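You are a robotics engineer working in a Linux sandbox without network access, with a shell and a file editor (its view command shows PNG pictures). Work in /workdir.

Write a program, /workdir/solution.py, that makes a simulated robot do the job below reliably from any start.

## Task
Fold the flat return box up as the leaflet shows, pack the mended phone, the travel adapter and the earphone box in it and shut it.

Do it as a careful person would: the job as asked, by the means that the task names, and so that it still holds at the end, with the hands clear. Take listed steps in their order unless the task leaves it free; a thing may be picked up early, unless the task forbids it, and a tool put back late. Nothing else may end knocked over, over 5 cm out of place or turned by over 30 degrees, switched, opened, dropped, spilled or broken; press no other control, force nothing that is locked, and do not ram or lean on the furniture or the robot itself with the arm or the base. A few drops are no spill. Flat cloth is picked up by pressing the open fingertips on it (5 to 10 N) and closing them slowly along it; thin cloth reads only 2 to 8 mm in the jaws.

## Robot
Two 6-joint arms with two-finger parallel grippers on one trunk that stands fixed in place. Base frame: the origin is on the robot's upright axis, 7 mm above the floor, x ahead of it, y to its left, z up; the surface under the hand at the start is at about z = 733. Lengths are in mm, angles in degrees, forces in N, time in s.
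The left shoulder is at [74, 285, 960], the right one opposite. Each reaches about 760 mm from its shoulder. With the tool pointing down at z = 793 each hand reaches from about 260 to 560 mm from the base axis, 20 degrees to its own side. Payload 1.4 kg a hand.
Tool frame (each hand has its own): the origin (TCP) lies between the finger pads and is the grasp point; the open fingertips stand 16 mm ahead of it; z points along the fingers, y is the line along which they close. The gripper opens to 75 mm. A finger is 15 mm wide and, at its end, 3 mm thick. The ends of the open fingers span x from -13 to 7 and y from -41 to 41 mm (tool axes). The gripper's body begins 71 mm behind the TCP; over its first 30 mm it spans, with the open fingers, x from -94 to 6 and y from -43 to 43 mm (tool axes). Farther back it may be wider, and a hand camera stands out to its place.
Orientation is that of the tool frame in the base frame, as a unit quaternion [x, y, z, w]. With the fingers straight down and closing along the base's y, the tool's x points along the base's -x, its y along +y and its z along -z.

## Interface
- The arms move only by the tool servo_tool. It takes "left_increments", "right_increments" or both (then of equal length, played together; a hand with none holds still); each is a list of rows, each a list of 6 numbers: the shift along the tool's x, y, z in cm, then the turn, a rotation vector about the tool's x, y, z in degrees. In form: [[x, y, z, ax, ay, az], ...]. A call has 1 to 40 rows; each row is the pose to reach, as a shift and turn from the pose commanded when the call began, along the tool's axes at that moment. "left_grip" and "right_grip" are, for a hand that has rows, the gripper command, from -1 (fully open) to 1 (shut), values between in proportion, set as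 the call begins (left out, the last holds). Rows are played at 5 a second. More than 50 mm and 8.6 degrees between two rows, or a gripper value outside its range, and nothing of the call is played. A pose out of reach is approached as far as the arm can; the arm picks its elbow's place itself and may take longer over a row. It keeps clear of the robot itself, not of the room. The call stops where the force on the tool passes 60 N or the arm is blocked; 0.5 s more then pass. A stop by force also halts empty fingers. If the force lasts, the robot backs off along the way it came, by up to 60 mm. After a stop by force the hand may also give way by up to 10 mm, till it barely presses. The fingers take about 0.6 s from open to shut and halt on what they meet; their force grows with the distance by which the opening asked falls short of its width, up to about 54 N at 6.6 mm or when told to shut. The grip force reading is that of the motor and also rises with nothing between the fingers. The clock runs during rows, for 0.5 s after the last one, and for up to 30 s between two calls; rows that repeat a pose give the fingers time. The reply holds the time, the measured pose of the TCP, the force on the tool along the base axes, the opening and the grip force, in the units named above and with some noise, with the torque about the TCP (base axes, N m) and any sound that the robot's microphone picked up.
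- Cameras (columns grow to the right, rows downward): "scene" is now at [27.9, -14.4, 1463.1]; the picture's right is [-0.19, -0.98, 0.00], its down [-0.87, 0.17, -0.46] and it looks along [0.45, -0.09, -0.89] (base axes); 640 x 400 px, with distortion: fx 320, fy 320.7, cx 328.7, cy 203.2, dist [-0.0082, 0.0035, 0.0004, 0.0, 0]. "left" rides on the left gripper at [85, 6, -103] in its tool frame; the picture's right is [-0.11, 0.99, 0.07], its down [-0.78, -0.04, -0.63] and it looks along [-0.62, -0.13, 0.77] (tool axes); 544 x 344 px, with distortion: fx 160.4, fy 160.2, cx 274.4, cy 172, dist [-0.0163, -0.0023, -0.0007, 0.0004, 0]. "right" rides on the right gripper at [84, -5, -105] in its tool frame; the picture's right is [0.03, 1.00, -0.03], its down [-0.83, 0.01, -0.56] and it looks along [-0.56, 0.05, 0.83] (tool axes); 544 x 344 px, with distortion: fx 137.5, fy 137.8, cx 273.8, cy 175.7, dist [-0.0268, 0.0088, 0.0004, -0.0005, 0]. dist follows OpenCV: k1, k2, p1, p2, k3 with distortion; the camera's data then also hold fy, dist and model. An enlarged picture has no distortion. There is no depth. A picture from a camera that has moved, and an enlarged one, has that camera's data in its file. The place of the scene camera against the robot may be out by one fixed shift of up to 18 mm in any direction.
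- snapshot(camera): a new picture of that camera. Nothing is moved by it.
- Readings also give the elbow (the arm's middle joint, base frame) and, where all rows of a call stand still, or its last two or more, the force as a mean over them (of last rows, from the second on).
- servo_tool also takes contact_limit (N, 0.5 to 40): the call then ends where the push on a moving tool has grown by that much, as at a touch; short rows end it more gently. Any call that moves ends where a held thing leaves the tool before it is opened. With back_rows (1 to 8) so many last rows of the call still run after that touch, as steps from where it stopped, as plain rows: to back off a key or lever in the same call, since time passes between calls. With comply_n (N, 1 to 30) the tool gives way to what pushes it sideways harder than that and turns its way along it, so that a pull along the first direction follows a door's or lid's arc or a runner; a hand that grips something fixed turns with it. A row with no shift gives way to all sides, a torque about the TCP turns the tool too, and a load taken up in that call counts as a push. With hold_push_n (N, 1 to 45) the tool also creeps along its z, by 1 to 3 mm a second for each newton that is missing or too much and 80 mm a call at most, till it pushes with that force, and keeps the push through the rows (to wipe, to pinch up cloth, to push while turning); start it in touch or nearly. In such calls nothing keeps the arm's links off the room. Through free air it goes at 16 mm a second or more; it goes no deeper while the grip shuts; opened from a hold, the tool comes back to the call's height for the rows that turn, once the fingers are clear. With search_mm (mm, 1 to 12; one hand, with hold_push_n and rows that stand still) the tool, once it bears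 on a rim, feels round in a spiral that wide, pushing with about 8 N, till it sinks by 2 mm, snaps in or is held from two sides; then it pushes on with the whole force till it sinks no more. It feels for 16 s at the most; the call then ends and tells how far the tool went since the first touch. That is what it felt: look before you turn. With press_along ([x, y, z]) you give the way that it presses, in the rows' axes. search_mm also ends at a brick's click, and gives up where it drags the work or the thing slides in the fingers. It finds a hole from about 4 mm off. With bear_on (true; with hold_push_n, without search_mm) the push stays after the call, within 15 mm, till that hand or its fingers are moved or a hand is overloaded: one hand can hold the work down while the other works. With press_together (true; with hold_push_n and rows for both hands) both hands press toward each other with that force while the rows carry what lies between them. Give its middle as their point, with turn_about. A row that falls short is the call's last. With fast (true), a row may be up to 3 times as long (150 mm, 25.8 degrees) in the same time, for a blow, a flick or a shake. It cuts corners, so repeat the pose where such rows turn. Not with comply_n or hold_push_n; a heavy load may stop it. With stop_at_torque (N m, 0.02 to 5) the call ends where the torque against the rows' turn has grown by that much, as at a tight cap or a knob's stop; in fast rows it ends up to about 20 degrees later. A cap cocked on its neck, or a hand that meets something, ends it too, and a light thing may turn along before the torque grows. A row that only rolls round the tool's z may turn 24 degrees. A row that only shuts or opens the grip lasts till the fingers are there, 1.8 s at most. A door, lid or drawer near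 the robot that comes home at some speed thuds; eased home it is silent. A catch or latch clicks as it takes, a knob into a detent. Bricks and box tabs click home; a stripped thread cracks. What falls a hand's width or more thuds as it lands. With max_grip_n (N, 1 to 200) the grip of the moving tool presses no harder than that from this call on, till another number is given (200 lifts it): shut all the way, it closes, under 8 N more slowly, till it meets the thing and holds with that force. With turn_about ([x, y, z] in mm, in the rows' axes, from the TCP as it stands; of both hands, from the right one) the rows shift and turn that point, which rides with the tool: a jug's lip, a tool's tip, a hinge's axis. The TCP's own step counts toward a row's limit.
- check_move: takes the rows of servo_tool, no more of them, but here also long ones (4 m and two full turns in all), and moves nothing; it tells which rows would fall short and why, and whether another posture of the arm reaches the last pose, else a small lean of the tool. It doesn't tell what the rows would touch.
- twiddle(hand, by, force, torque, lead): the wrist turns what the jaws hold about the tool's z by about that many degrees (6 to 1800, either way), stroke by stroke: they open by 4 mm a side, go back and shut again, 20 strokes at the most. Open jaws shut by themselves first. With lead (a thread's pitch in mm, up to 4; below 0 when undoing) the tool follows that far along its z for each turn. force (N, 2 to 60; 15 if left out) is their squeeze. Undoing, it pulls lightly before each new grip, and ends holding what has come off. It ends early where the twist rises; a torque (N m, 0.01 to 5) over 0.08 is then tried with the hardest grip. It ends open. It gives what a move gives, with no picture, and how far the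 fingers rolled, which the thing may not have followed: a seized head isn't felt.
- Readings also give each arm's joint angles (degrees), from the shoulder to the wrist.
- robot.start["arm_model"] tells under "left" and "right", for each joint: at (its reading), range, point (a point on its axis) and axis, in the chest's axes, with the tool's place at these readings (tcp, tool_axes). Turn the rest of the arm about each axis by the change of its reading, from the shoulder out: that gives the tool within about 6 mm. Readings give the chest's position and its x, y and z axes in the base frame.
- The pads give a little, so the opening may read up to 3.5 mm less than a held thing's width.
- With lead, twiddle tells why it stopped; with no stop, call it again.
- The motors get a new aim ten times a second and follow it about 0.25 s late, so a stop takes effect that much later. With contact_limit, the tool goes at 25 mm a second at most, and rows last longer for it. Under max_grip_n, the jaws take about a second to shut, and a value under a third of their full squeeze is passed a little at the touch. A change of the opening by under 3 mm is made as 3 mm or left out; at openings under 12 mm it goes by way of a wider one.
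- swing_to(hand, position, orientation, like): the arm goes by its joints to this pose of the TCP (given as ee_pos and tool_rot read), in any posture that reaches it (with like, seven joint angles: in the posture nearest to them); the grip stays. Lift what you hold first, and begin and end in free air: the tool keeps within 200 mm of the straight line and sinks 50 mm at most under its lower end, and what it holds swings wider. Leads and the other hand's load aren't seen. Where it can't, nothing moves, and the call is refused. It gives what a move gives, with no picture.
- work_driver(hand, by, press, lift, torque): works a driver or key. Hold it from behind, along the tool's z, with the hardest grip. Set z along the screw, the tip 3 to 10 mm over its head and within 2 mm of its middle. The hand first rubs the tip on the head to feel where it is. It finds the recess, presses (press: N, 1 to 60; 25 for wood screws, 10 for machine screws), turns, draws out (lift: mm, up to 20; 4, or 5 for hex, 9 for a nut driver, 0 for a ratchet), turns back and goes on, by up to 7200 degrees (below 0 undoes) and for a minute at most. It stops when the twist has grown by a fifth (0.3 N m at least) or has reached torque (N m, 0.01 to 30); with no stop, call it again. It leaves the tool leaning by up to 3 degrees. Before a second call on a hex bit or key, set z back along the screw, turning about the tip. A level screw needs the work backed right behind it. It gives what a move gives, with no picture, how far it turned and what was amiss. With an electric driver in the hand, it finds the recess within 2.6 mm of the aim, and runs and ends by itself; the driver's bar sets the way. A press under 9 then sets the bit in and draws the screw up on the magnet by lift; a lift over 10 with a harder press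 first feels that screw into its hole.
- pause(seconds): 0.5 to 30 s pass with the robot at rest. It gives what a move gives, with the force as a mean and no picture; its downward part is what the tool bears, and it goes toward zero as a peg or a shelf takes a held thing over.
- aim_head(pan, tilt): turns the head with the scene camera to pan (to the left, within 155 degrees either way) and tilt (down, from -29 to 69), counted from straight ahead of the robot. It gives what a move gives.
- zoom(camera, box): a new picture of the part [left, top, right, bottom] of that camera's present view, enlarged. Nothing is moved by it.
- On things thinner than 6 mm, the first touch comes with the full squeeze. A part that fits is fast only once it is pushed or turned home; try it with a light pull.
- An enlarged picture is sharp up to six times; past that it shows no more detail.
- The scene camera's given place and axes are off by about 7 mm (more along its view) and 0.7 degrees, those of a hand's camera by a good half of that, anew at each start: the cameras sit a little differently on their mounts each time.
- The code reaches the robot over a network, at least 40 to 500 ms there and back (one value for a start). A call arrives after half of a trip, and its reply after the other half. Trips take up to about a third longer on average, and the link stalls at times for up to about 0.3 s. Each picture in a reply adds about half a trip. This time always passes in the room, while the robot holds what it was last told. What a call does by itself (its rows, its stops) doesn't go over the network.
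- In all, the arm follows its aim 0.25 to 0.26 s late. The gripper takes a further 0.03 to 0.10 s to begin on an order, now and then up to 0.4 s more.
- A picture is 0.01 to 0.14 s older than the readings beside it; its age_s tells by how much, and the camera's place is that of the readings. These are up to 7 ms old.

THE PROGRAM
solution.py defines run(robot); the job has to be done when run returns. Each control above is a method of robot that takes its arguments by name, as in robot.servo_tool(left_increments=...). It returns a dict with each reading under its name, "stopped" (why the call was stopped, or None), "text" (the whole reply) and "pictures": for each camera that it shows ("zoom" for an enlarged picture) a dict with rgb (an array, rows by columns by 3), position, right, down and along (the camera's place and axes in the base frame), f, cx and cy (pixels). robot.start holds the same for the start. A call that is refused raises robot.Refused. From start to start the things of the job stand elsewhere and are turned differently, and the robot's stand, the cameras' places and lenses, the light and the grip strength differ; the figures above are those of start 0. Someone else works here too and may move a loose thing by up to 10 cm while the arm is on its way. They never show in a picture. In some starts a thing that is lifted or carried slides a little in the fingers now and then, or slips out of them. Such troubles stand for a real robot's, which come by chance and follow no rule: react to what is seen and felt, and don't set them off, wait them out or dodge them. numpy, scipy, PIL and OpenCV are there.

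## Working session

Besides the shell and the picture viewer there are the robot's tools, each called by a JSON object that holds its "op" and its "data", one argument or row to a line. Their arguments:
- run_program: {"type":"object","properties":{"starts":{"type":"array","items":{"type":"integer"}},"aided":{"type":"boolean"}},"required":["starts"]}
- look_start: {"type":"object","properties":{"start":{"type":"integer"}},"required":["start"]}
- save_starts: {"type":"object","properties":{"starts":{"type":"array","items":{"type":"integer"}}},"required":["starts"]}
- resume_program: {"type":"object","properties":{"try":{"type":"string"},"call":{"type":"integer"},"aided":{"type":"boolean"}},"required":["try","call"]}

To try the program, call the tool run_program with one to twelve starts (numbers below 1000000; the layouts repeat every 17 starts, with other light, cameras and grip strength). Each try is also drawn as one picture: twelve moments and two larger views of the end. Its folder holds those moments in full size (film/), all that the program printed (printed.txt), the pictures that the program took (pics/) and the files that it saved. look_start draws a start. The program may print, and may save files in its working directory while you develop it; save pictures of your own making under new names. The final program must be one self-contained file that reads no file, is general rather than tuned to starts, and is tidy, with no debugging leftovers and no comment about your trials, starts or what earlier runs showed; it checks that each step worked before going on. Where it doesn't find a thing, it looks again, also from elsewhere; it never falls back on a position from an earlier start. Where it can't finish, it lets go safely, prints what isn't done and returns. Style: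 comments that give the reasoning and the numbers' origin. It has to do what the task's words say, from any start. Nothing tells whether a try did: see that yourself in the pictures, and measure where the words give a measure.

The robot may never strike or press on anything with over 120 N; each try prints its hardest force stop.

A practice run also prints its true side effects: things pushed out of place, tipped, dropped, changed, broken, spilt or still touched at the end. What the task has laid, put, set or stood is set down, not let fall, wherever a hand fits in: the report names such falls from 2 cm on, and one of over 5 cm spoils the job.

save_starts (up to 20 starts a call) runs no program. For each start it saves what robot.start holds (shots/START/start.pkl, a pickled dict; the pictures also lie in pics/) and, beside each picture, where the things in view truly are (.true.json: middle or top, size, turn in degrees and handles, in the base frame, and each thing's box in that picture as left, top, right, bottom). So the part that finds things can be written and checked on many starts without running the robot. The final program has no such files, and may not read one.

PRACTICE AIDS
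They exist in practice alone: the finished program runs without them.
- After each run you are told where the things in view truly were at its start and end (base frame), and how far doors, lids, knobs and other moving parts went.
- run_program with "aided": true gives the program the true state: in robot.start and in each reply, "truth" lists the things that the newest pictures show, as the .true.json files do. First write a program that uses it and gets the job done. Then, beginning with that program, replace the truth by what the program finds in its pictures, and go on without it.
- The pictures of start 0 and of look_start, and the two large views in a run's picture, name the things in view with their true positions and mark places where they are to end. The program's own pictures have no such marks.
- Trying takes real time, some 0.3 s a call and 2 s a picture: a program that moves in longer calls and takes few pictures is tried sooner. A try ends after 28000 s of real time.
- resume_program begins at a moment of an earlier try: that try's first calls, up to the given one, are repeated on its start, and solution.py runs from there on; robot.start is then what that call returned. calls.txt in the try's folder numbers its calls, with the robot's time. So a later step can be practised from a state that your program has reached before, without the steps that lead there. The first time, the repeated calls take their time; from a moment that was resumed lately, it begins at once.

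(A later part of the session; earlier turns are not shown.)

```bash
cd /workdir; cat src/worker.py; cat src/dev.py
```

```text
# ---------------------------------------------------------------- looking, and moves that all steps use
HOLD = 36.0          # N on the card: with a friction of 0.45 on the table it withstands the prying finger
NO_PUSH = np.zeros(3)
# Poses for pictures of the blank, spread like those of the folding: fingertip (mm from the box), heading, leans.
SURVEY_POSES = [((-20, 20, 90), 180, 0, 0), ((-30, 110, 70), 180, 0, 35), ((-70, 60, 70), 120, -25, 10), ((20, 30, 70), 240, 10, 10),
                ((-40, -50, 70), 160, -10, 20), ((60, 100, 80), 210, 5, -5), ((-80, 20, 60), 170, -18, 0), ((110, 30, 70), 100, -10, 30)]


def attitude(heading, lean_x=0.0, lean_y=0.0, sign=1):
    """Tool axes with the camera side toward heading and the hand leaning toward +x, +y; sign -1 mirrors in y."""
    return rotv(np.radians([-sign * lean_y, lean_x, 0])) @ rot(EZ, sign * (heading - 180)) @ DOWN


def tip_at(axes, point, tip=TIP):
    """The tool pose that puts its point tip at a point."""
    return pose(axes, np.asarray(point, float) - axes @ np.asarray(tip, float))


class Worker:
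    """Knows where the box is and how far each crease is folded."""

    def __init__(self, robot):
        self.robot, self.rig = robot, Rig(robot)
        self.box = flat_pose(430, -50, 740, 0)       # the middle of the search
        self.angles = dict.fromkeys(FOLDS + ["rock"], 0.0)
        self.scene_error = np.eye(4)
        self.palettes = {}
        self.overview = self.table = self.held = None

    def scene(self):
        self.overview = View(self.robot.snapshot(camera="scene")["pictures"]["scene"])
        self.overview.pose = self.overview.given @ self.scene_error
        self.palettes["scene"] = palette(self.overview, self.box[2, 3])
        return Sight(self.overview, *self.palettes["scene"])

    def zoom(self, points, margin):
        """An enlarged scene picture of these points and so many mm around them."""
        pixels = self.overview.project(np.reshape(points, (-1, 1, 3)) + margin * np.r_[np.eye(3), -np.eye(3)]).reshape(-1, 2)
        size = self.overview.size
        corners = np.r_[np.clip(pixels.min(0), 0, size - 40), np.clip(pixels.max(0), 40, size)]
        view = View(self.robot.zoom(camera="scene", box=[int(c) for c in corners])["pictures"]["zoom"])
        view.pose = view.given @ self.scene_error
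        return Sight(view, *self.palettes["scene"])

    def hand_sight(self, arm):
        return Sight(self.rig.hand_view(arm), *self.palettes[arm.name])

    def corners(self, angles):
        return np.vstack([apply(self.box @ t, CORNERS[name]) for name, t in panel_poses(angles).items()])

    def rise(self, name):
        """How high a panel reaches over the table."""
        return apply(panel_poses(self.angles)[name], CORNERS[name])[:, 2].max()

    def look(self, arm=None, folds=None):
        """Find the box anew, and the folds given as name: (least, expected, most).

        From above a fold hardly shows, so the camera of a free hand beside it helps.
        """
        folds = folds or {}
        guess = {**self.angles, **{name: f[1] for name, f in folds.items()}}
        close = [self.hand_sight(arm)] if arm else []
        for shift, turn in ((20, 8), (140, 50)):          # the second search is for a box that has been moved
            scene = self.zoom(self.corners(guess), shift + 10)
            _, box, angles = fit_box([scene] + close, self.box, guess, {name: f[::2] for name, f in folds.items()}, shift, turn)
            self.saw(scene, close, box, angles, folds, guess)  # DEV
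            if scene.misfit(box, angles) < 0.12:
                self.box, self.angles = box, angles
                return angles
        raise Failed("the box does not look as it should")

    def find_blank(self):
        """Find the flat blank. Its known size and level lie also correct the scene camera and give the table's height."""
        self.park(*self.rig.arms)
        for pan, tilt in ((-4, 61), (20, 58), (-28, 58)):
            self.rig.take(self.robot.aim_head(pan=pan, tilt=tilt))
            sight = self.scene()
            fits = [fit_box([sight], flat_pose(430, 8 * pan, self.box[2, 3], yaw), {}, {}, 220, 55) for yaw in (0, 90, 180, 270)]
            self.box = max(fits, key=lambda fit: fit[0])[1]
            if sight.misfit(self.box, {}) > 0.25:
                continue
            view = self.zoom(self.corners({}), 25).view
            found = locate_camera(view, inv(self.box) @ view.pose)
            if found:
                seen = view.given @ inv(found[0])
                self.box = flat_pose(*seen[:3, 3], yaw_of(seen))
                self.scene_error = inv(view.given) @ self.box @ found[0]
                sight.view.pose = sight.view.given @ self.scene_error
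                self.table = Table(sight, self.box)
                self.zero()  # DEV
                return
        raise Failed("the flat box is not to be seen")

    def calibrate(self, poses):
        """Learn each arm's reading errors from its camera's pictures of the flat blank."""
        before = self.box
        for arm in self.rig.arms:
            arm.sightings, misses = [], []
            for point, *turn in poses:
                target = tip_at(attitude(*turn, arm.sign), self.box[:3, 3] + np.multiply(point, (1, arm.sign, 1)))
                if not self.can_reach(arm, target):
                    continue
                self.rig.move({arm: target}, speed=160, dwell=2, free=True)
                view = self.rig.hand_view(arm)
                camera = inv(self.box) @ view.pose
                found = locate_camera(view, aim_at_blank(view, camera) if len(arm.sightings) < 3 else camera)
                if found:
                    self.palettes.setdefault(arm.name, palette(view, self.box[2, 3]))
                    arm.sightings.append((view.q, self.box @ found[0], found[1]))
                    misses = arm.calibrate()
            self.robot.note(arm.name, np.array(misses), arm.errors[:9])  # DEV
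            self.park(arm)
            if np.sum(np.less(misses, 3)) < len(poses) / 2:          # in standard deviations
                raise Failed(f"the {arm.name} hand's pictures of the flat box don't agree")
        self.look()
        if gap(before, self.box)[0] > 4:
            raise Failed("the flat box moved while it was measured")

    @property
    def facing(self):
        """1 if the lid points away from the robot, -1 if the box lies the other way round."""
        return 1 if self.box[0, 0] >= 0 else -1

    @property
    def frame(self):
        """The box frame, turned half round if need be: the two sides are alike either way."""
        return self.box @ np.diag([self.facing, self.facing, 1, 1])

    def side_of(self, arm):
        return "left side" if arm.sign == self.facing else "right side"

    def at(self, axes, point, tip=TIP):
        """Like tip_at, with axes and point in the box frame."""
        return self.frame @ tip_at(axes, point, tip)

    def along(self, vector):
        return self.frame[:3, :3] @ np.asarray(vector, float)

    def tip(self, arm):
        return apply(inv(self.frame) @ arm.now, TIP)

    @staticmethod
    def can_reach(arm, target):
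        """Within the joints' ranges, and with camera and wrist off the shoulder plate (x under 145, z about 885)."""
        parts = apply(target, [(90, 0, -122), (-44, 0, -165)])
        clear = np.hypot(np.maximum(parts[:, 0] - 145, 0), parts[:, 2] - 885) > (50, 85)
        return clear.all() and arm.margin(arm.reach(target, arm.q_goal)) > 5

    def is_at(self, place, within_x, within_y, within_yaw):
        off = inv(place) @ self.box
        return abs(off[0, 3]) < within_x and abs(off[1, 3]) < within_y and abs(yaw_of(off)) < within_yaw

    @staticmethod
    def on_side(arm, angle, radius, outside=3.0, x=0.0, crease=HALF_Y):
        """A point of a side or wing on the arm's side of the box, folded up by an angle."""
        return (x, arm.sign * crease, CARD / 2) + rot(EX, arm.sign * angle) @ (0, arm.sign * radius, -outside)

    def raised(self, tool, height):
        return shifted(tool, EZ * max(0.0, self.box[2, 3] + height - apply(tool, TIP)[2]))

    def travel(self, targets, height=90.0, grip=None):
        """Up, across with the fingertips at least so high over the table, and down to the targets."""
        paths = {arm: [self.raised(arm.goal, height), self.raised(target, height), target] for arm, target in targets.items()}
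        self.rig.move(paths, speed=160, push=dict.fromkeys(targets, NO_PUSH),
                      grip=None if grip is None else dict.fromkeys(targets, grip), dwell=1)

    def park(self, *arms):
        """Out of the scene camera's view of the table, by a way that keeps each hand off its own upper arm."""
        parked = {arm: pose(attitude(195, sign=arm.sign), (250, arm.sign * 375, 930)) for arm in arms}
        paths = {}
        for arm, target in parked.items():
            if gap(arm.goal, target)[0] > 30:
                up = self.raised(arm.goal, 120)
                paths[arm] = [up, shifted(blend(up, target, 0.4), max(0.0, 340 - up[0, 3]) * EX), target]
        self.rig.move(paths, speed=180, push=dict.fromkeys(arms, NO_PUSH), grip=dict.fromkeys(arms, 0))
        self.say("park")  # DEV

    def let_up(self, arm, by=(0, 0, 30)):
        """Take the push off where the hand is, then move away."""
        if self.held and self.held[0] is arm:
            self.held = None
        here = arm.stay()
        self.rig.move({arm: [here, shifted(here, self.along(by))]}, push={arm: NO_PUSH}, speed=70)
        if arm.adrift:
            self.rig.anchor(arm)

    def release(self):
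        if self.held:
            self.let_up(self.held[0], (0, 0, 50))

    def back_off(self):
        """After trouble: both hands let go and draw back upward. One that is too near the trunk or the other for that goes aside."""
        arms = self.rig.arms
        with suppress(Failed):
            self.rig.move({arm: arm.stay() for arm in arms}, push=dict.fromkeys(arms, NO_PUSH),
                          grip={arm: max(20, arm.width) for arm in arms}, dwell=3, max_grip_n=200)
        for aside, arm in product((0, 30, 60), arms):
            lack = 125 - self.tip(arm)[2]
            if lack > 15 or arm.adrift:
                with suppress(Failed):
                    self.let_up(arm, (aside * (arm.now[0, 3] < 330), aside * arm.sign, np.clip(lack, 0, 125 - 3 * (aside % 60))))

    def hold(self, arm, x, y, *turn):
        """Pin the card down with shut fingertips, the hand leaning out of the other's way."""
        if self.held == (arm, x, y):
            return
        self.release()
        axes, other = attitude(*turn, arm.sign), self.rig.other(arm)
        self.travel({arm: self.at(axes, (x, arm.sign * y, 30)),
                     other: self.at(attitude(180, 0, 15, other.sign), (max(x - 60, -20), other.sign * 170, 90))}, grip=0)
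        self.rig.move({arm: self.at(axes, (x, arm.sign * y, 0))}, speed=45)
        self.rig.move({arm: arm.now}, push={arm: HOLD * self.along((0, -0.3 * arm.sign, -1))}, dwell=1)
        self.held = (arm, x, y)
        self.say("hold", arm)  # DEV
        self.look()
        if np.linalg.norm(self.tip(arm) - (x, arm.sign * y, 0)) > 20:
            raise Failed("the finger does not pin the card where it should")

    def bring(self, x, borne):
        """Carry the box by a raised side to the place for the next step, unless it is there."""
        for _ in range(4):
            # A box that lies the wrong way round takes two turns: the wrist rolls 130 degrees.
            to = self.table.station(x, borne, 0 if self.facing > 0 else -50)
            if self.is_at(to, 12, 25, 6):
                return
            arm = self.rig.left if -90 < yaw_of(self.box) < -15 else self.rig.right
            angle = self.angles[self.side_of(arm)]
            grasp = self.at(attitude(180, 0, 90 - angle, arm.sign), self.on_side(arm, angle, 29, 0))
            self.release()
            self.park(self.rig.other(arm))
            self.travel({arm: shifted(grasp, 35 * EZ)}, grip=40)
            self.rig.move({arm: grasp}, speed=60, dwell=1)
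            self.rig.move({arm: grasp}, grip={arm: 0}, dwell=5, max_grip_n=20)
            self.say("pinch", arm)  # DEV
            # It turns about the middle of the whole sheet, and then high enough to pass over the items.
            middle, held = pose(p=(58, 0, 0)), inv(self.box) @ arm.now
            lift = (38 if gap(self.box, to)[1] > 20 else 6) * EZ
            path = [shifted(blend(self.box @ middle, to @ middle, s) @ inv(middle) @ held, lift) for s in np.linspace(0, 1, 7)]
            self.box = to
            self.rig.move({arm: path + [to @ held]}, speed=70, dwell=1)
            self.say("brought", arm)  # DEV
            self.rig.move({arm: arm.goal}, grip={arm: 30}, dwell=3, max_grip_n=200)
            self.park(arm)
            self.look(None, {name: (0, self.angles[name], 100) for name in FOLDS if "side" in name})

import pickle, time, traceback, base64, zlib, io, sys
DRY=FINE=False; TRIES=3; LAST=99
class Rec:
    """dev only: records calls"""
    def __init__(s, robot):
        s.r=robot; s.start=robot.start; s.Refused=robot.Refused; s.log=[]; s.truth={}; s.upd(robot.start); s.txt=[]; s.n=0; s.looks=[]; s.said=''
    def upd(s,r):
        s.seen=set()
        for t in r.get('truth') or []:
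            n=t['name'].replace('flat return box ','').replace('flat return box','box'); s.truth[n]=t; s.seen.add(n)
    def __getattr__(s,n):
        f=getattr(s.r,n)
        def g(**k):
            s.n+=1; r=f(**k); s.log.append((n,k,{k:v for k,v in r.items() if k!='pictures'},s.n)); s.upd(r); return r
        return g
    def note(s,*a):
        s.txt.append('%d '%s.n+' '.join(str(np.round(x,1).tolist()).replace(' ','') if isinstance(x,(np.ndarray,float)) else str(x) for x in a))
    def save(s):
        pickle.dump(s.log,open('log.pkl','wb')); pickle.dump(s.looks,open('looks.pkl','wb')); open('notes.txt','w').write('\n'.join(s.txt)+'\n')
TN={'front':'front wall','top':'wall top','inner':'inner wall','back':'back wall','flap':'lid flap','left wing':'left lid wing','right wing':'right lid wing','phone':'mended phone'}
I=lambda v:','.join('%d'%round(x) for x in v)
ab=lambda n:''.join(w[0] for w in n.split()) if ' ' in n else n
def boxT(J,raw=False):
    b=J.robot.truth['box']; R=rot(EZ,b['yaw']+90); t=np.radians(b['tilt']); T=pose(R,np.array(b['centre'])-R@[71.5*(1-np.cos(t)),0,1.5+71.5*np.sin(t)])
    return T if raw else J.W@T
def trueA(J):
    T=J.robot.truth; A={n:T[TN.get(n,n)]['now'] for n in FOLDS if TN.get(n,n) in T}; A['rock']=T['box']['tilt']; A['back']=A.get('back',0)-A['rock']; return A
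def _zero(J):
    if 'box' in J.robot.truth: J.W=J.box@inv(boxT(J,1)); J.robot.note('blank',I(J.box[:3,3]),int(yaw_of(J.box)),'off',I(J.box[:3,3]-boxT(J,1)[:3,3]))
def _say(J,tag,a=None):
    G=J.rig; x=[]
    if hasattr(J,'W'):
        d=inv(J.box)@boxT(J); A=trueA(J); old=J.__dict__.setdefault('_old',{}); ch={n:v for n,v in A.items() if abs(v-old.get(n,0))>2}; old.update(ch)
        off=np.r_[d[:2,3],yaw_of(d)]; x=['%s=%.0f'%(ab(n),v) for n,v in ch.items()]+(['BOX '+I(off)] if abs(off).max()>2.5 else [])
        for it in(PHONE,ADAPTER,EARPHONES):
            t=J.robot.truth.get(TN.get(it.name,it.name))
            if t:
                if np.abs(np.subtract(t['centre'],old.setdefault(it.name,t['centre']))).max()>1: x.append('%s@%s y%d t%d'%(ab(it.name),I(apply(inv(boxT(J,1)),t['centre'])),t['yaw']-yaw_of(boxT(J,1)),t['tilt'])); old[it.name]=t['centre']
    J.robot.note(' '+tag,*([a.name[0],I(J.tip(a)),'F',I(J.box[:3,:3].T@a.force)]+['w%.0f'%a.width]*int(a.width>1) if a else []),*x,G.heard[J.__dict__.get('_h',0):]); J._h=len(G.heard)
def _saw(J,scene,close,box,angles,folds,guess):
    R=J.robot; aided=hasattr(J,'W'); A=trueA(J) if aided else {}; d=inv(boxT(J) if aided else J.box)@box
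    R.looks.append(dict(n=R.n,views=[(s.view.given,s.view.pose) for s in [scene]+close],pal=dict(J.palettes),box0=J.box,guess=guess,folds=folds,box=box,angles=angles,T=boxT(J) if aided else None,A=A))
    bad=aided and (max(abs(d[0,3]),abs(d[1,3]),2*abs(yaw_of(d)))>3 or any(abs(angles[n]-A.get(n,0))>9 for n in folds))
    R.note('LOOK!' if bad else ' look','%.2f'%scene.misfit(box,angles),I([*d[:2,3],yaw_of(d)]),*['%s %.0f'%(ab(n),angles[n])+('/%.0f'%A[n] if n in A else '') for n in folds])
def _spotted(J,tag,item,match,place):
    t=J.robot.truth.get(TN.get(item.name,item.name))
    J.robot.note(' '+tag,ab(item.name),'%.2f'%match,I([*(place[:2,3]-apply(J.W,t['centre'])[:2]),(yaw_of(place)-t['yaw']+90)%180-90]) if t else I([*(inv(J.box)@place)[:2,3],yaw_of(inv(J.box)@place)]))
def _trouble(J):
    J.robot.note('AT',*[f.name+':%d'%f.lineno for f in traceback.extract_tb(sys.exc_info()[2])[1:]])
Worker.say=_say; Worker.saw=_saw; Worker.zero=_zero; Worker.spotted=_spotted; Worker.trouble=_trouble
def freeze(J,i):
    class P(pickle.Pickler):
        def persistent_id(s,o):
            if o is J.robot: return 'robot'
            if isinstance(o,type) and globals().get(o.__name__) is o and o.__name__!='Rotation': return o.__name__
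            if isinstance(o,np.ndarray) and o.size>200000: return 'none'
    f=io.BytesIO(); P(f).dump((J,i,J.robot.n,J.robot.truth)); open('ck_%02d_%d.txt'%(i,J.robot.n),'w').write('\nSTATE=%r\n'%base64.b64encode(zlib.compress(f.getvalue())))
def thaw(robot,state):
    class U(pickle.Unpickler):
        def persistent_load(s,n): return robot if n=='robot' else globals().get(n)
    J,i,robot.n,T=U(io.BytesIO(zlib.decompress(base64.b64decode(state)))).load(); robot.truth={**T,**robot.truth}; J.table.z=J.box[2,3]; return J,i
def main(robot):
    J,first=thaw(robot,STATE) if 'STATE' in globals() else (Job(robot),0)
    for i,(what,*step) in list(enumerate(J.steps()))[first:]:
        if i>first: freeze(J,i)
        if i>LAST: break
        robot.note(' #',i,step[0].__name__,I([*J.box[:2,3],yaw_of(J.box)]))
        if J.persist(*step): robot.note('GAVE UP',i,what); break
    else: robot.note('DONE')
    J.release(); J.park(*J.rig.arms); J.zoom(J.box[:3,3]+(30,0,30),180); J.say('end')
def run(robot):
    R=Rec(robot)
    try: main(R)
    except Exception:
        e=sys.exc_info(); R.note('EXC %r '%e[1]+' '.join(f.name+':%d'%f.lineno for f in traceback.extract_tb(e[2])))
    R.save()
```

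```bash
cd /workdir; sed -n 276,312p src/job.py; cat src/arm.py src/model.py src/table.py
```

```text
    def press_home(self, arm):
        rig, s = self.rig, arm.sign
        axes = attitude(90, 0, 35, s)
        rig.move({arm: [self.at(axes, (5, s * 16, z)) for z in (88, 64)]}, push={arm: [np.zeros(3), -7 * EZ]}, speed=50, dwell=1)
        self.say("on lid", arm)  # DEV
        self.let_up(rig.other(arm), (-25, -s * 20, 30))
        self.say("tuck off", arm)  # DEV
        for force in (12, 20, 26):
            rig.move({arm: self.at(axes, (5, s * 16, 53))}, push={arm: self.along((-2, 0, -force))}, speed=30, dwell=1)
            self.say("down", arm)  # DEV
        rig.take(rig.robot.pause(seconds=15))
        self.say("press", arm)  # DEV
        self.let_up(arm, (0, 0, 90))
        self.say("free", arm)  # DEV

    def fold_back(self, arm):
        """Fold the back wall's crease with the lid pinned flat: the stiff tray is the lever."""
        s = arm.sign

        def place(angle, away=0.0):
            floor = panel_poses({"rock": angle})["floor"]
            return self.at(attitude(90, -8, 35, s), apply(floor, (-75 - away, s * 45, 36)))
        self.travel({arm: place(0, 14)}, height=75, grip=0)
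        self.rig.move({arm: place(0, -1)}, push={arm: self.along((6, 0, 0))}, speed=35, dwell=1)
        self.say("at front", arm)  # DEV
        angles = np.arange(8, 89, 10)
        self.rig.move({arm: [place(a) for a in angles]}, push={arm: [self.along(rot(EY, a) @ (8, 0, 0)) for a in angles]}, speed=55)
        if DRY: self.angles.update(rock=88); self.rig.move({arm: arm.goal})  # DEV
        self.say("rock", arm)  # DEV
        self.rig.take(self.rig.robot.pause(seconds=10))
        self.rig.move({arm: [place(70), place(55)]}, push={arm: [self.along(rot(EY, a) @ (5, 0, -1)) for a in (70, 55)]}, speed=60)
        if DRY: self.angles.update(rock=44)  # DEV
        self.let_up(arm, (-20, 0, 30))
        self.travel({arm: self.at(attitude(120, 0, 20, s), (40, s * 190, 140))})
        self.say("rocked", arm)  # DEV



# ---------------------------------------------------------------- arms
DOWN = np.diag([-1.0, 1.0, -1.0])            # fingers straight down, closing along y
TIP = np.array([0.0, 0.0, 16.0])             # the fingertips in the tool frame
OPEN = 75.0
# The joints act as springs (N m per radian): a lead of J^T F / stiffness gives the force F within a fifth.
STIFFNESS = np.array([80, 80, 80, 10, 10, 10.0])
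# Degrees by which a joint trails its aim through friction; first guess, refined from each free move.
FRICTION = np.array([0.3, 1.15, 0.9, 0.7, 0.55, 0.55])
# Expected size of the reading's errors: joint zeros (degrees), place of the arm's foot (mm), camera mount
# (mm, degrees) and sag (degrees per N m).
ERROR_SIZE = np.r_[[1, 1, 1, 4, 3, 3], [20] * 3, [3] * 3, [0.4] * 3, [0.01, 0.15, 0.15, 0.7, 1, 0.1]]
ERROR_MEAN = np.r_[np.zeros(15), [0, 0.06, 0.05, 0.5, 0.9, 0]]


class Failed(Exception):
    """A step that could not be done."""


class Arm:
    """One arm: maps true poses to the motors' readings, and keeps track of what it was told."""

    adrift = False       # after a stop the commanded pose is known only to some millimetres

    def __init__(self, name, start):
        self.name = name
        self.sign = 1 if name == "left" else -1
        self.kin = Kinematics(start["arm_model"][name], np.array(start["chest position"]))
        self.errors = ERROR_MEAN.copy()
        self.sightings = []
        self.read(start)
        self.mount = inv(self.reading) @ View(start["pictures"][name]).given
        self.commanded = self.reading
        self.q_goal = self.q.copy()
        self.slide = np.zeros(6)             # -1..1: the way each joint last moved
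        self.push = np.zeros(3)              # force that the fingertips are asked to exert
        self.trim = np.zeros(6)
        self.lag_sums = np.tile(np.diag([3.0, 6.0]), (6, 1, 1)), np.c_[3.0 * FRICTION, np.zeros(6)]

    def read(self, reply):
        self.reading = pose(Rotation.from_quat(reply[self.name + "_tool_rot"]).as_matrix(), reply[self.name + "_ee_pos"])
        q = np.array(reply[self.name + "_joint angles"], float)[REAL]
        # The angles are rounded to 0.1 degrees; the position reading is finer.
        t, j = self.kin.jacobian(q)
        j = np.radians(j[:3])
        self.q = q + j.T @ np.linalg.solve(j @ j.T + 3 * np.eye(3), self.reading[:3, 3] - t[:3, 3])
        self.force = np.array(reply[self.name + "_force"], float)
        self.width = float(reply[self.name + "_width"])

    def gravity(self, q):
        """Rough torque of the arm's own weight on each joint (N m); only its shape matters."""
        t, p, a = self.kin.chain(q)
        centres = np.array([p[0], (p[1] + p[2]) / 2, (p[2] + p[3]) / 2, p[4], p[5], apply(t, (-44, 0, -95))])
        mass = np.array([0, 1.5, 1.0, 0.45, 0.4, 0.6])
        moment = np.cumsum((centres * mass[:, None])[::-1], 0)[::-1] - p * np.cumsum(mass[::-1])[::-1, None]
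        return 0.00981 * (moment[:, 0] * a[:, 1] - moment[:, 1] * a[:, 0])

    def true_pose(self, q, errors=None, load=None):
        e = self.errors if errors is None else errors
        t = self.kin.forward(q + e[:6] + e[15:] * (self.gravity(q) if load is None else load))
        t[:3, 3] += e[6:9]
        return t

    def solve(self, target, near=None):
        """Motor angles that truly put the tool at the target, or None."""
        near = self.q_goal if near is None else near
        q = self.kin.inverse(pose(target[:3, :3], target[:3, 3] - self.errors[6:9]), near + self.errors[:6])
        return None if q is None else q - self.errors[:6] - self.errors[15:] * self.gravity(q - self.errors[:6])

    def reach(self, target, near):
        """Like solve, but far out the fingers point outward as much as it takes to keep the elbow bent."""
        tip = apply(target, TIP)
        across = np.cross(tip - self.kin.point[0], EZ)
        for tilt in np.arange(0, 40, 1.5):
            q = self.solve(turn_about(across, tip, tilt) @ target, near)
            if q is not None and q[2] > 38:
                return q
        return None

    def margin(self, q):
        """Degrees to the nearest joint stop, by the reading or in truth."""
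        return -90.0 if q is None else min(self.kin.margin(q), self.kin.margin(q + self.errors[:6]))

    @property
    def now(self):
        return self.true_pose(self.q)

    @property
    def goal(self):
        return self.true_pose(self.q_goal)

    def stay(self):
        """Take the place where the arm has come to rest as its goal."""
        self.q_goal = self.q.copy()
        return self.now

    def camera(self, q):
        return self.true_pose(q) @ self.mount @ twist(self.errors[9:15])

    def lag(self):
        """Per joint: degrees lost to friction, and a constant lag."""
        return np.linalg.solve(self.lag_sums[0], self.lag_sums[1][..., None])[..., 0].T

    def friction_scale(self, q):
        """The shoulder's friction grows with its load, by about 8 percent per N m."""
        scale = np.ones(6)
        scale[1] = 1 + 0.08 * (abs(self.gravity(q)[1]) - 10)
        return scale

    def aim(self, q, push):
        """Take q as the next goal; returns the pose to command so that the arm gets there despite friction."""
        self.slide = np.clip(self.slide + (q - self.q_goal) / 0.15, -1, 1)
        self.q_goal, self.push = q, push
        t, j = self.kin.jacobian(q)
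        torque = (j[:3].T @ push + j[3:].T @ np.cross(t[:3, :3] @ TIP, push)) / 1000
        friction, constant = self.lag()
        self.q_aim = q + friction * self.friction_scale(q) * self.slide + constant + self.trim \
            + np.degrees(torque / STIFFNESS)
        self.q_aim = np.clip(self.q_aim, self.kin.range[:, 0] + 0.7, self.kin.range[:, 1] - 0.7)
        return self.kin.forward(self.q_aim)

    def learn_friction(self, moved):
        """After a move through free air, what the joints still lack is their friction."""
        x = np.c_[self.slide * self.friction_scale(self.q), np.ones(6)]
        use = moved & (np.abs(self.q - self.q_goal) < 1.2)
        self.lag_sums[0][use] += (x[:, :, None] * x[:, None, :])[use]
        self.lag_sums[1][use] += (x * (self.q_aim - self.q)[:, None])[use]

    def calibrate(self):
        """Fit the errors to all sightings (motor angles, true camera pose, its covariance)."""
        loads = [self.gravity(s[0]) for s in self.sightings]
        # The joints' play (about 0.7 mm, 0.15 degrees at the camera) adds to each picture's own uncertainty.
        play = np.diag([0.7] * 3 + [0.15] * 3) ** 2
        white = [np.linalg.inv(np.linalg.cholesky(s[2] + play)) for s in self.sightings]

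        def residuals(z):
            e = ERROR_MEAN + z * ERROR_SIZE
            mount = self.mount @ twist(e[9:15])
            d = [inv(s[1]) @ self.true_pose(s[0], e, g) @ mount for s, g in zip(self.sightings, loads)]
            return np.array([w @ np.r_[t[:3, 3], np.degrees(cv2.Rodrigues(t[:3, :3])[0].ravel())] for w, t in zip(white, d)])

        z = (self.errors - ERROR_MEAN) / ERROR_SIZE
        for turn in range(5):
            r = residuals(z)
            weight = np.repeat(1 / (1 + (r ** 2).sum(1) / (1e6 if turn < 2 else 30)), 6)
            j = np.stack([(residuals(z + 0.01 * e) - r).ravel() / 0.01 for e in np.eye(len(z))], 1)
            z = z - np.linalg.solve(j.T @ (j * weight[:, None]) + np.eye(len(z)), j.T @ (weight * r.ravel()) + z)
        self.errors = ERROR_MEAN + z * ERROR_SIZE
        return np.sqrt((residuals(z) ** 2).mean(1))


class Rig:
    """Both arms and the cameras."""

    carrying = False

    def __init__(self, robot):
        self.robot = robot
        self.left, self.right = Arm("left", robot.start), Arm("right", robot.start)
        self.arms = (self.left, self.right)
        self.heard = ""

    def other(self, arm):
        return self.right if arm is self.left else self.left

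    def take(self, reply):
        for arm in self.arms:
            arm.read(reply)
        self.heard += " ".join(line for line in reply["text"].splitlines() if "sound" in line or "hear" in line)

    def play(self, aims, grips=None, **options):
        """Send one commanded pose per row for each arm named."""
        while aims:
            count = min(40, max(len(rows) for rows in aims.values()))
            call = dict(options)
            for arm, rows in aims.items():
                rows = (rows + rows[-1:] * count)[:count]
                steps = [inv(arm.commanded) @ t for t in rows]
                call[arm.name + "_increments"] = [np.r_[t[:3, 3] / 10, np.degrees(rotvec_of(t[:3, :3]))].tolist() for t in steps]
                if grips and arm in grips:
                    call[arm.name + "_grip"] = float(np.clip(1 - 2 * grips[arm] / OPEN, -1, 1))
                if any(d > 48 or a > 8.3 for d, a in map(gap, [arm.commanded] + rows, rows)):
                    call["fast"] = True      # friction leads that change sign can lengthen a row
                arm.commanded = rows[-1]
            reply = self.robot.servo_tool(**call)
            self.take(reply)
            if not reply["stopped"] and not any("out of reach" in key for key in reply):
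                aims = {arm: rows[count:] for arm, rows in aims.items() if len(rows) > count}
                continue
            # Any stop makes both arms take their measured poses as their commands.
            self.left.adrift = self.right.adrift = True
            if "left the tool" in str(reply["stopped"]) and not self.carrying:
                # Card that only slid between the jaws counts as a lost load: go on from that row.
                row = int((re.findall(r"row (\d+)", reply["stopped"]) or [count])[0]) - 1
                rest = {arm: aims.get(arm, [])[row:] or [arm.commanded] for arm in self.arms}
                aims = {arm: [blend(arm.reading, rows[0], s) for s in (0.25, 0.5, 0.75)] + rows for arm, rows in rest.items()}
                for arm in self.arms:
                    arm.commanded = arm.reading
                continue
            self.robot.note("STOP", reply["stopped"], [reply[k] for k in reply if "out of reach" in k])  # DEV
            for arm in self.arms:
                arm.commanded, arm.q_goal, arm.push = arm.reading, arm.q.copy(), np.zeros(3)
            raise Failed(f"a move was cut short: {reply['stopped'] or 'out of reach'}")

    def move(self, paths, speed=110.0, push=None, grip=None, dwell=0, free=False, **options):
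        """Move arms through true poses at so many mm/s. paths, push and grip are dicts by arm.

        push is one force, or one for each pose of the path; it stays until another is given.
        """
        aims, moved = {}, {}
        for arm, path in paths.items():
            path = [path] if isinstance(path, np.ndarray) else list(path)
            forces = np.broadcast_to(np.asarray((push or {}).get(arm, arm.push), float), (len(path), 3))
            rows, a, fa, q = [], arm.goal, arm.push, arm.q_goal
            for b, fb in zip(path, forces):
                distance, angle = gap(a, b)
                n = max(1, int(np.ceil(max(distance / (speed / 5), angle / 5, np.linalg.norm(fb - fa) / 4) - 0.01)))
                steps = np.arange(1.0, n + 1)
                if b is path[-1] and distance / n > 12:      # the soft arm overshoots a sudden halt
                    steps = np.r_[steps[:-1], n - 0.5, n - 0.2, n - 0.06, n]
                for s in steps / n:
                    q = arm.reach(blend(a, b, s), q)
                    if arm.kin.margin(q) < (0 if s == 1 else -20):       # on the way, a joint may wait at its stop
                        raise Failed(f"the {arm.name} arm cannot reach a pose")
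                    rows.append((q, fa + (fb - fa) * s))
                a, fa = b, fb
            aims[arm] = rows
        for arm, rows in aims.items():
            track = np.array([arm.q_goal] + [r[0] for r in rows])
            arm.trim = np.where(np.abs(track - track[0]).max(0) > 2, 0, arm.trim)
            last = track[-1] - track[max(0, len(track) - 4)]
            moved[arm] = (np.abs(last) > 1) & ((track[-1] - track[-2]) * np.sign(last) > 0.2)
            aims[arm] = [arm.aim(*r) for r in rows + rows[-1:] * dwell]
        self.play(aims, grip, **options)
        if free:
            for arm in aims:
                arm.learn_friction(moved[arm])

    def insist(self, arms, extra, axes=(1, 1, 1)):
        """Push up to 5 N harder along the axes until the fingertips are at their goals; extra keeps what was added."""
        for _ in range(2):
            lack = {arm: (apply(arm.goal, TIP) - apply(arm.now, TIP)) * axes for arm in arms}
            if max(map(np.linalg.norm, lack.values())) < 4:
                return
            more = {arm: np.clip(extra[arm] + 0.2 * lack[arm], -5, 5) for arm in arms}      # an arm gives 0.28 N a mm
            self.move({arm: arm.goal for arm in arms}, push={arm: arm.push + more[arm] - extra[arm] for arm in arms}, dwell=1)
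            extra.update(more)

    def settle(self, arm, within=1.5):
        """In free air: nudge the joints that rest off their goal."""
        for _ in range(3):
            if np.linalg.norm(apply(arm.now, TIP) - apply(arm.goal, TIP)) < within:
                return
            lack = arm.q_goal - arm.q
            off = np.abs(lack) > np.array([0.1, 0.1, 0.12, 0.25, 0.25, 0.5])
            same = off & (np.sign(lack) == arm.slide)
            arm.trim = np.where(same, np.clip(arm.trim + lack, -1, 1), np.where(off, 0, arm.trim))
            arm.slide = np.where(off, np.sign(lack), arm.slide)
            # A joint at rest holds half as much again as a sliding one: one row of extra lead breaks it loose.
            kick = 0.5 * FRICTION * arm.slide * off
            last = arm.aim(arm.q_goal, arm.push)
            self.play({arm: [arm.kin.forward(arm.q_aim + kick), last, last]})

    def hand_view(self, arm, box=None):
        """A picture of the hand's camera, placed by the calibrated arm."""
        if box is None:
            view = View(self.robot.snapshot(camera=arm.name)["pictures"][arm.name])
        else:
            view = View(self.robot.zoom(camera=arm.name, box=box)["pictures"]["zoom"])
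        q = arm.kin.inverse(view.given @ inv(arm.mount), arm.q)
        view.q = arm.q if q is None else q
        view.pose = arm.camera(view.q)
        return view

    def anchor(self, arm):
        """In free air: rows are relative, so restate the commanded pose by the one call that takes it whole."""
        try:
            self.take(self.robot.swing_to(hand=arm.name, position=arm.commanded[:3, 3].tolist(), like=np.insert(arm.q, 2, 0).tolist(),
                                          orientation=Rotation.from_matrix(arm.commanded[:3, :3]).as_quat().tolist()))
            arm.adrift = False
        except self.robot.Refused:
            self.robot.note("ANCHOR REFUSED")  # DEV
            pass


# ---------------------------------------------------------------- the box
# Box frame: origin on the table under the middle of the floor panel, x toward the lid, y to the left, z up.
# The die-cut (mm) was measured in enlarged pictures of the flat blank.
CARD = 3.0
HALF_X, HALF_Y, WALL = 71.5, 91.5, 49.2


def _both_halves(points):
    return points + [(x, -y) for x, y in points[::-1]]


def _panels():
    """name: (parent, a point of the crease, the axis of the fold, the flat outline counter-clockwise)."""
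    p = {"floor": (None, None, None, _both_halves([(71.5, 91.5), (-71.5, 91.5)])),
         "front": ("floor", (-71.5, 0), EY, _both_halves([(-71.5, 92.8), (-120.7, 92.8)])),
         "top": ("front", (-120.7, 0), EY, _both_halves([(-120.7, 88.6), (-127.4, 88.6)])),
         "inner": ("top", (-127.4, 0), EY, _both_halves([(-127.4, 88.6), (-174.3, 85.6), (-174.3, 67.5), (-177.3, 65.5),
                                                         (-177.3, 35), (-174.3, 33)])),
         "back": ("floor", (71.5, 0), -EY, _both_halves([(121, 91.5), (71.5, 91.5)])),
         "lid": ("back", (121, 0), -EY, _both_halves([(253.5, 87.2), (121, 87.2)])),
         "flap": ("lid", (253.5, 0), -EY, _both_halves([(293.5, 72), (253.5, 82)]))}
    for s, side in ((1, "left"), (-1, "right")):
        def half(points):
            return [(x, s * y) for x, y in points][::s]
        p[side + " side"] = ("floor", (0, s * 91.5), s * EX, half([(68.5, 91.5), (68.5, 140.6), (-68.5, 140.6), (-68.5, 91.5)]))
        p[side + " front ear"] = (side + " side", (-68.3, 0), EY,
                                  half([(-68.3, 94.7), (-68.3, 138.5), (-108.3, 138.5), (-128, 128.3), (-128, 94.7)]))
        p[side + " back ear"] = (side + " side", (68.3, 0), -EY,
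                                 half([(125.3, 94.8), (125.3, 128.4), (105.7, 138.5), (68.3, 138.5), (68.3, 94.8)]))
        p[side + " wing"] = ("lid", (0, s * 87.2), s * EX,
                             half([(247.3, 87.2), (232.5, 127.7), (172.4, 127.7), (156.6, 120), (143.7, 111.5), (135, 103.5),
                                   (129, 94.5), (127.5, 87.2)]))
    return p


PANELS = _panels()
FOLDS = [n for n in PANELS if n != "floor"]
SLOTS = [[(-67, y0), (-67, y1), (-62.3, y1), (-62.3, y0)] for y0, y1 in ((32, 68.6), (-68.6, -32))]


def panel_poses(angles):
    """Each panel's motion from its place in the flat blank, in the box frame.

    "rock" folds the back crease the other way round: the tray tips up and the back wall stays where it is.
    """
    out = {}
    for name, (parent, point, axis, _) in PANELS.items():
        if parent is None:
            out[name] = turn_about(EY, (HALF_X, 0, CARD / 2), angles.get("rock", 0.0))
        else:
            fold = turn_about(axis, (*point, CARD / 2), angles.get(name, 0.0))
            out[name] = fold if name == "back" else out[parent] @ fold
    return out


def _cut_edges(spacing=4.0):
    """Points along the cut edges of each panel, with their outward normals."""
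    out = {}
    outlines = {n: np.array(v[3], np.float32) for n, v in PANELS.items()}
    for name, outline in outlines.items():
        rows = []
        for k, loop in enumerate([outline] + ([np.array(s) for s in SLOTS] if name == "floor" else [])):
            for a, b in zip(loop, np.roll(loop, -1, 0)):
                length = np.linalg.norm(b - a)
                normal = np.array([b[1] - a[1], a[0] - b[0]]) / length
                count = int((length - 3) / spacing)
                for i in range(count):
                    p = a + (b - a) * (0.5 + (i - (count - 1) / 2) * spacing / length)
                    probe = tuple(float(v) for v in p + 0.8 * normal)
                    if k or all(cv2.pointPolygonTest(o, probe, False) < 0 for o in outlines.values()):
                        rows.append([*p, CARD / 2, *normal, 0])
        out[name] = np.array(rows).reshape(-1, 6)
    return out


CUT_EDGES = _cut_edges()
CORNERS = {name: np.array([(*p, z) for p in panel[3] for z in (0, CARD)]) for name, panel in PANELS.items()}

# Sizes (mm) are those in the pictures and vary by some percent; the adapter's is that of its body.
# share: the part of its outline that shows its colour. squeeze: N, least for the light carton.
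Item = namedtuple("Item", "name size colour share squeeze")
PHONE = Item("phone", (111, 46, 17), "blue", 0.25, 22)
ADAPTER = Item("travel adapter", (51, 36, 22), "white", 0.6, 22)
EARPHONES = Item("earphone box", (64, 44, 20), "orange", 0.6, 10)


# ---------------------------------------------------------------- the table
class Table:
    """Where the table bears the box and where other things stand, from a picture with the arms out of the way."""

    def __init__(self, sight, box):
        self.z = z = box[2, 3]
        bare = cv2.morphologyEx(np.uint8(sight.from_above(cv2.erode(sight.table, disc(1)), z) > 0.5), cv2.MORPH_OPEN, disc(2))
        blank = sight.from_above(cv2.dilate(sight.box_mask(box, {}), disc(3)), z) > 0.5
        # The floor may have the table's colour, but the table's dark rim parts them. The blank may cut
        # the top in two, so all parts that reach its middle count, and the hull closes the gaps.
        parts = cv2.connectedComponents(bare, connectivity=4)[1]
        top = np.isin(parts, parts[(bare > 0) & (np.abs(PLAN[..., 0] - 500) < 120) & (np.abs(PLAN[..., 1]) < 430)])
        self.top = cv2.fillConvexPoly(np.zeros_like(bare), cv2.convexHull(cv2.findNonZero(np.uint8(top))), 1)
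        self.taken = (cv2.erode(self.top, disc(3)) > 0) & (sight.from_above(sight.table, z) < 0.3) & ~blank

    def clash(self, yaw):
        """For each place of the box: how much the blank, with 35 mm round it for the fingers, covers other things."""
        depth = np.max([depth_in(yaw, *part) for part in ((-128, 125, 141), (-177, 268, 88), (135, 245, 128))], 0)
        return summed(self.taken, np.clip(1 + depth / 35, 0, 2) ** 3)

    def station(self, x, borne, yaw=0):
        """The clear place nearest to x ahead, with the point so far beyond the box's middle (borne) over the table."""
        off_top = summed(1 - self.top, depth_in(0, borne - 3, borne + 3, 70) > 0)
        cost = self.clash(yaw) + 100 * off_top + ((PLAN[..., 0] - x) / 2) ** 2 + ((PLAN[..., 1] + 5) / 8) ** 2
        return flat_pose(*PLAN[np.unravel_index(cost.argmin(), cost.shape)][:2], self.z, yaw)

    def room(self, point):
        """How far a point is from other things and from the table's rim."""
        return np.linalg.norm(PLAN[self.taken | (self.top == 0)][:, :2] - point[:2], axis=1).min()
```

```bash
cd /workdir; grep -hE "look|LOOK" runs/0[4-6]*/notes.txt | grep -E "[lr][fb]e" | cut -c1-90 | tail -40; cat runs/067_start21/notes.txt | cut -c1-150 | tail -42
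```

```text
193  look 0.01 2,0,-1 rs 77/77 rfe 84/84
199  look 0.01 2,-1,0 rs 75/76 rbe 90/88
210  look 0.01 2,1,0 ls 77/79 lfe 78/83
216  look 0.01 1,1,0 ls 81/80 lbe 89/89
274 LOOK! 0.01 0,-1,0 ls 84/84 lfe 75/83 rs 83/83 rfe 61/84 front 53/64 top 34/28 inner 27
188  look 0.03 1,1,0 rs 77/77 rfe 84/86
194  look 0.01 2,1,1 rs 74/76 rbe 92/88
205  look 0.02 1,0,0 ls 76/76 lfe 88/84
211  look 0.01 2,2,1 ls 78/75 lbe 90/89
173  look 0.01 2,1,0 rs 81/82 rfe 71/71
189  look 0.01 2,-1,0 rs 82/82 rbe 80/79
200  look 0.01 2,1,0 ls 82/83 lfe 62/69
214  look 0.01 1,0,0 ls 67/67 lbe 81/80
276 LOOK! 0.59 -36,-9,-22 ls 50/67 lfe 72/68 rs 90/64 rfe 76/68 front 49/29 top 69/29 inne
277 LOOK! 0.02 0,2,-1 ls 70/67 lfe 65/68 rs 64/64 rfe 65/68 front 23/29 top 45/29 inner 41
173  look 0.01 2,1,0 rs 81/82 rfe 71/71
179  look 0.01 2,0,0 rs 81/82 rbe 82/80
190  look 0.01 1,1,0 ls 82/83 lfe 64/70
196  look 0.01 1,0,0 ls 83/84 lbe 81/79
245 LOOK! 0.01 0,-1,0 ls 78/78 lfe 95/79 rs 77/78 rfe 60/79 front 55/72 top 69/33 inner 80
207  look 0.01 2,0,0 rs 77/77 rfe 77/78
221  look 0.02 1,1,0 ls 76/78 lfe 72/76
273 LOOK! 0.01 0,-1,0 ls 78/77 lfe 93/79 rs 77/77 rfe 70/79 front 56/56 top 6/38 inner 42/
174 LOOK! 0.04 2,1,0 rs 94/96 rfe 76/16
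159 LOOK! 0.33 2,-8,-1 ls 41/64 lfe -4/-9 lbe 8/-9
160 LOOK! 0.01 3,1,-1 ls 63/64 lfe -9/-9 lbe -6/-9
182  look 0.10 1,-1,0 rs 87/87 rfe -33/-34 rbe -34/-34
188  look 0.17 2,0,0 rs 82/81 rfe 83/83
189  look 0.15 2,2,0 rs 80/81 rfe 82/83
143  look 0.01 1,0,0 ls 92/92 lfe -43/-42 lbe -44/-42
162  look 0.01 1,0,0 rs 92/92 rfe -42/-42 rbe -42/-42
168 LOOK! 0.01 1,1,0 rs 94/94 rfe 75/14
190  look 0.01 2,0,0 rs 92/92 rbe 80/79
201  look 0.02 2,0,0 ls 87/88 lfe 81/84
210  look 0.01 1,0,0 ls 94/92 lbe 80/82
177 AGAIN ear_in a move was cut short: out of reach
180  hold l -29,34,-3 F -1,12,32 rfe=5 rbe=54 
181  look 0.09 2,-1,0
183  ear r 62,-61,33 F 3,0,1 rbe=135 
185  ear free r 105,-89,27 F -1,0,1 rbe=79 
187  upright r 0,-91,31 F -3,-4,1 
190  look 0.01 2,0,0 rs 92/92 rbe 80/79
190  # 5 ear_in 428,-16,0
194  hold r -29,-29,0 F 0,-9,29 
195  look 0.01 1,0,0
197  ear l -47,69,29 F -3,0,0 lfe=145 
199  ear free l -110,88,27 F 2,-1,-1 ls=88 lfe=84 
201  look 0.02 2,0,0 ls 87/88 lfe 81/84
201  # 6 ear_in 428,-16,-1
203  ear l 55,64,33 F 3,-2,1 ls=92 lbe=142 
205  ear free l 106,91,28 F 0,0,0 ls=89 lbe=82 
207  upright l 3,93,30 F -2,6,2 ls=92 
210  look 0.01 1,0,0 ls 94/92 lbe 80/82
210  # 7 front_up 428,-15,-1
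214  hold r 12,-19,0 F -1,-8,31 
215  look 0.01 1,0,0
219  open l -182,58,7 F -6,2,10 w13 
220  bear l -181,56,7 F -13,1,8 w13 
221  lift l -181,55,13 F -12,0,-2 w13 top=2 
223  bitten l -187,55,11 F 1,-1,-1 
226  open l -181,55,7 F -5,5,11 w13 BOX 3,-1,-1 
227  bear l -180,52,7 F -13,2,9 w13 BOX 3,-1,-1 
228  lift l -180,52,12 F -11,1,-1 w13 inner=3 BOX 3,-1,-1 
229  lift l -108,43,97 F -1,0,-1 w14 top=-1 inner=13 rs=74 BOX 3,-1,-1 
230  let go l -125,43,111 F 2,0,0 w14 BOX 3,-1,-1 
232  look 0.22 1,1,0 front 0/1 top 8/-1
233 LOOK! 0.22 2,1,0 front 0/1 top 11/-1
233 AT front_up:1100 look:868
235 AGAIN front_up the box does not look as it should
238  hold r 15,-19,2 F -1,-8,30 BOX 3,0,-1 
239  look 0.19 2,-1,0
240  look 0.18 2,-2,0
240 AT front_up:1097 hold:1013 look:868
243 AGAIN front_up the box does not look as it should
243 GAVE UP 7 rolling the front wall over
244  park BOX 3,0,-1 
245  end BOX 3,0,-1 
```

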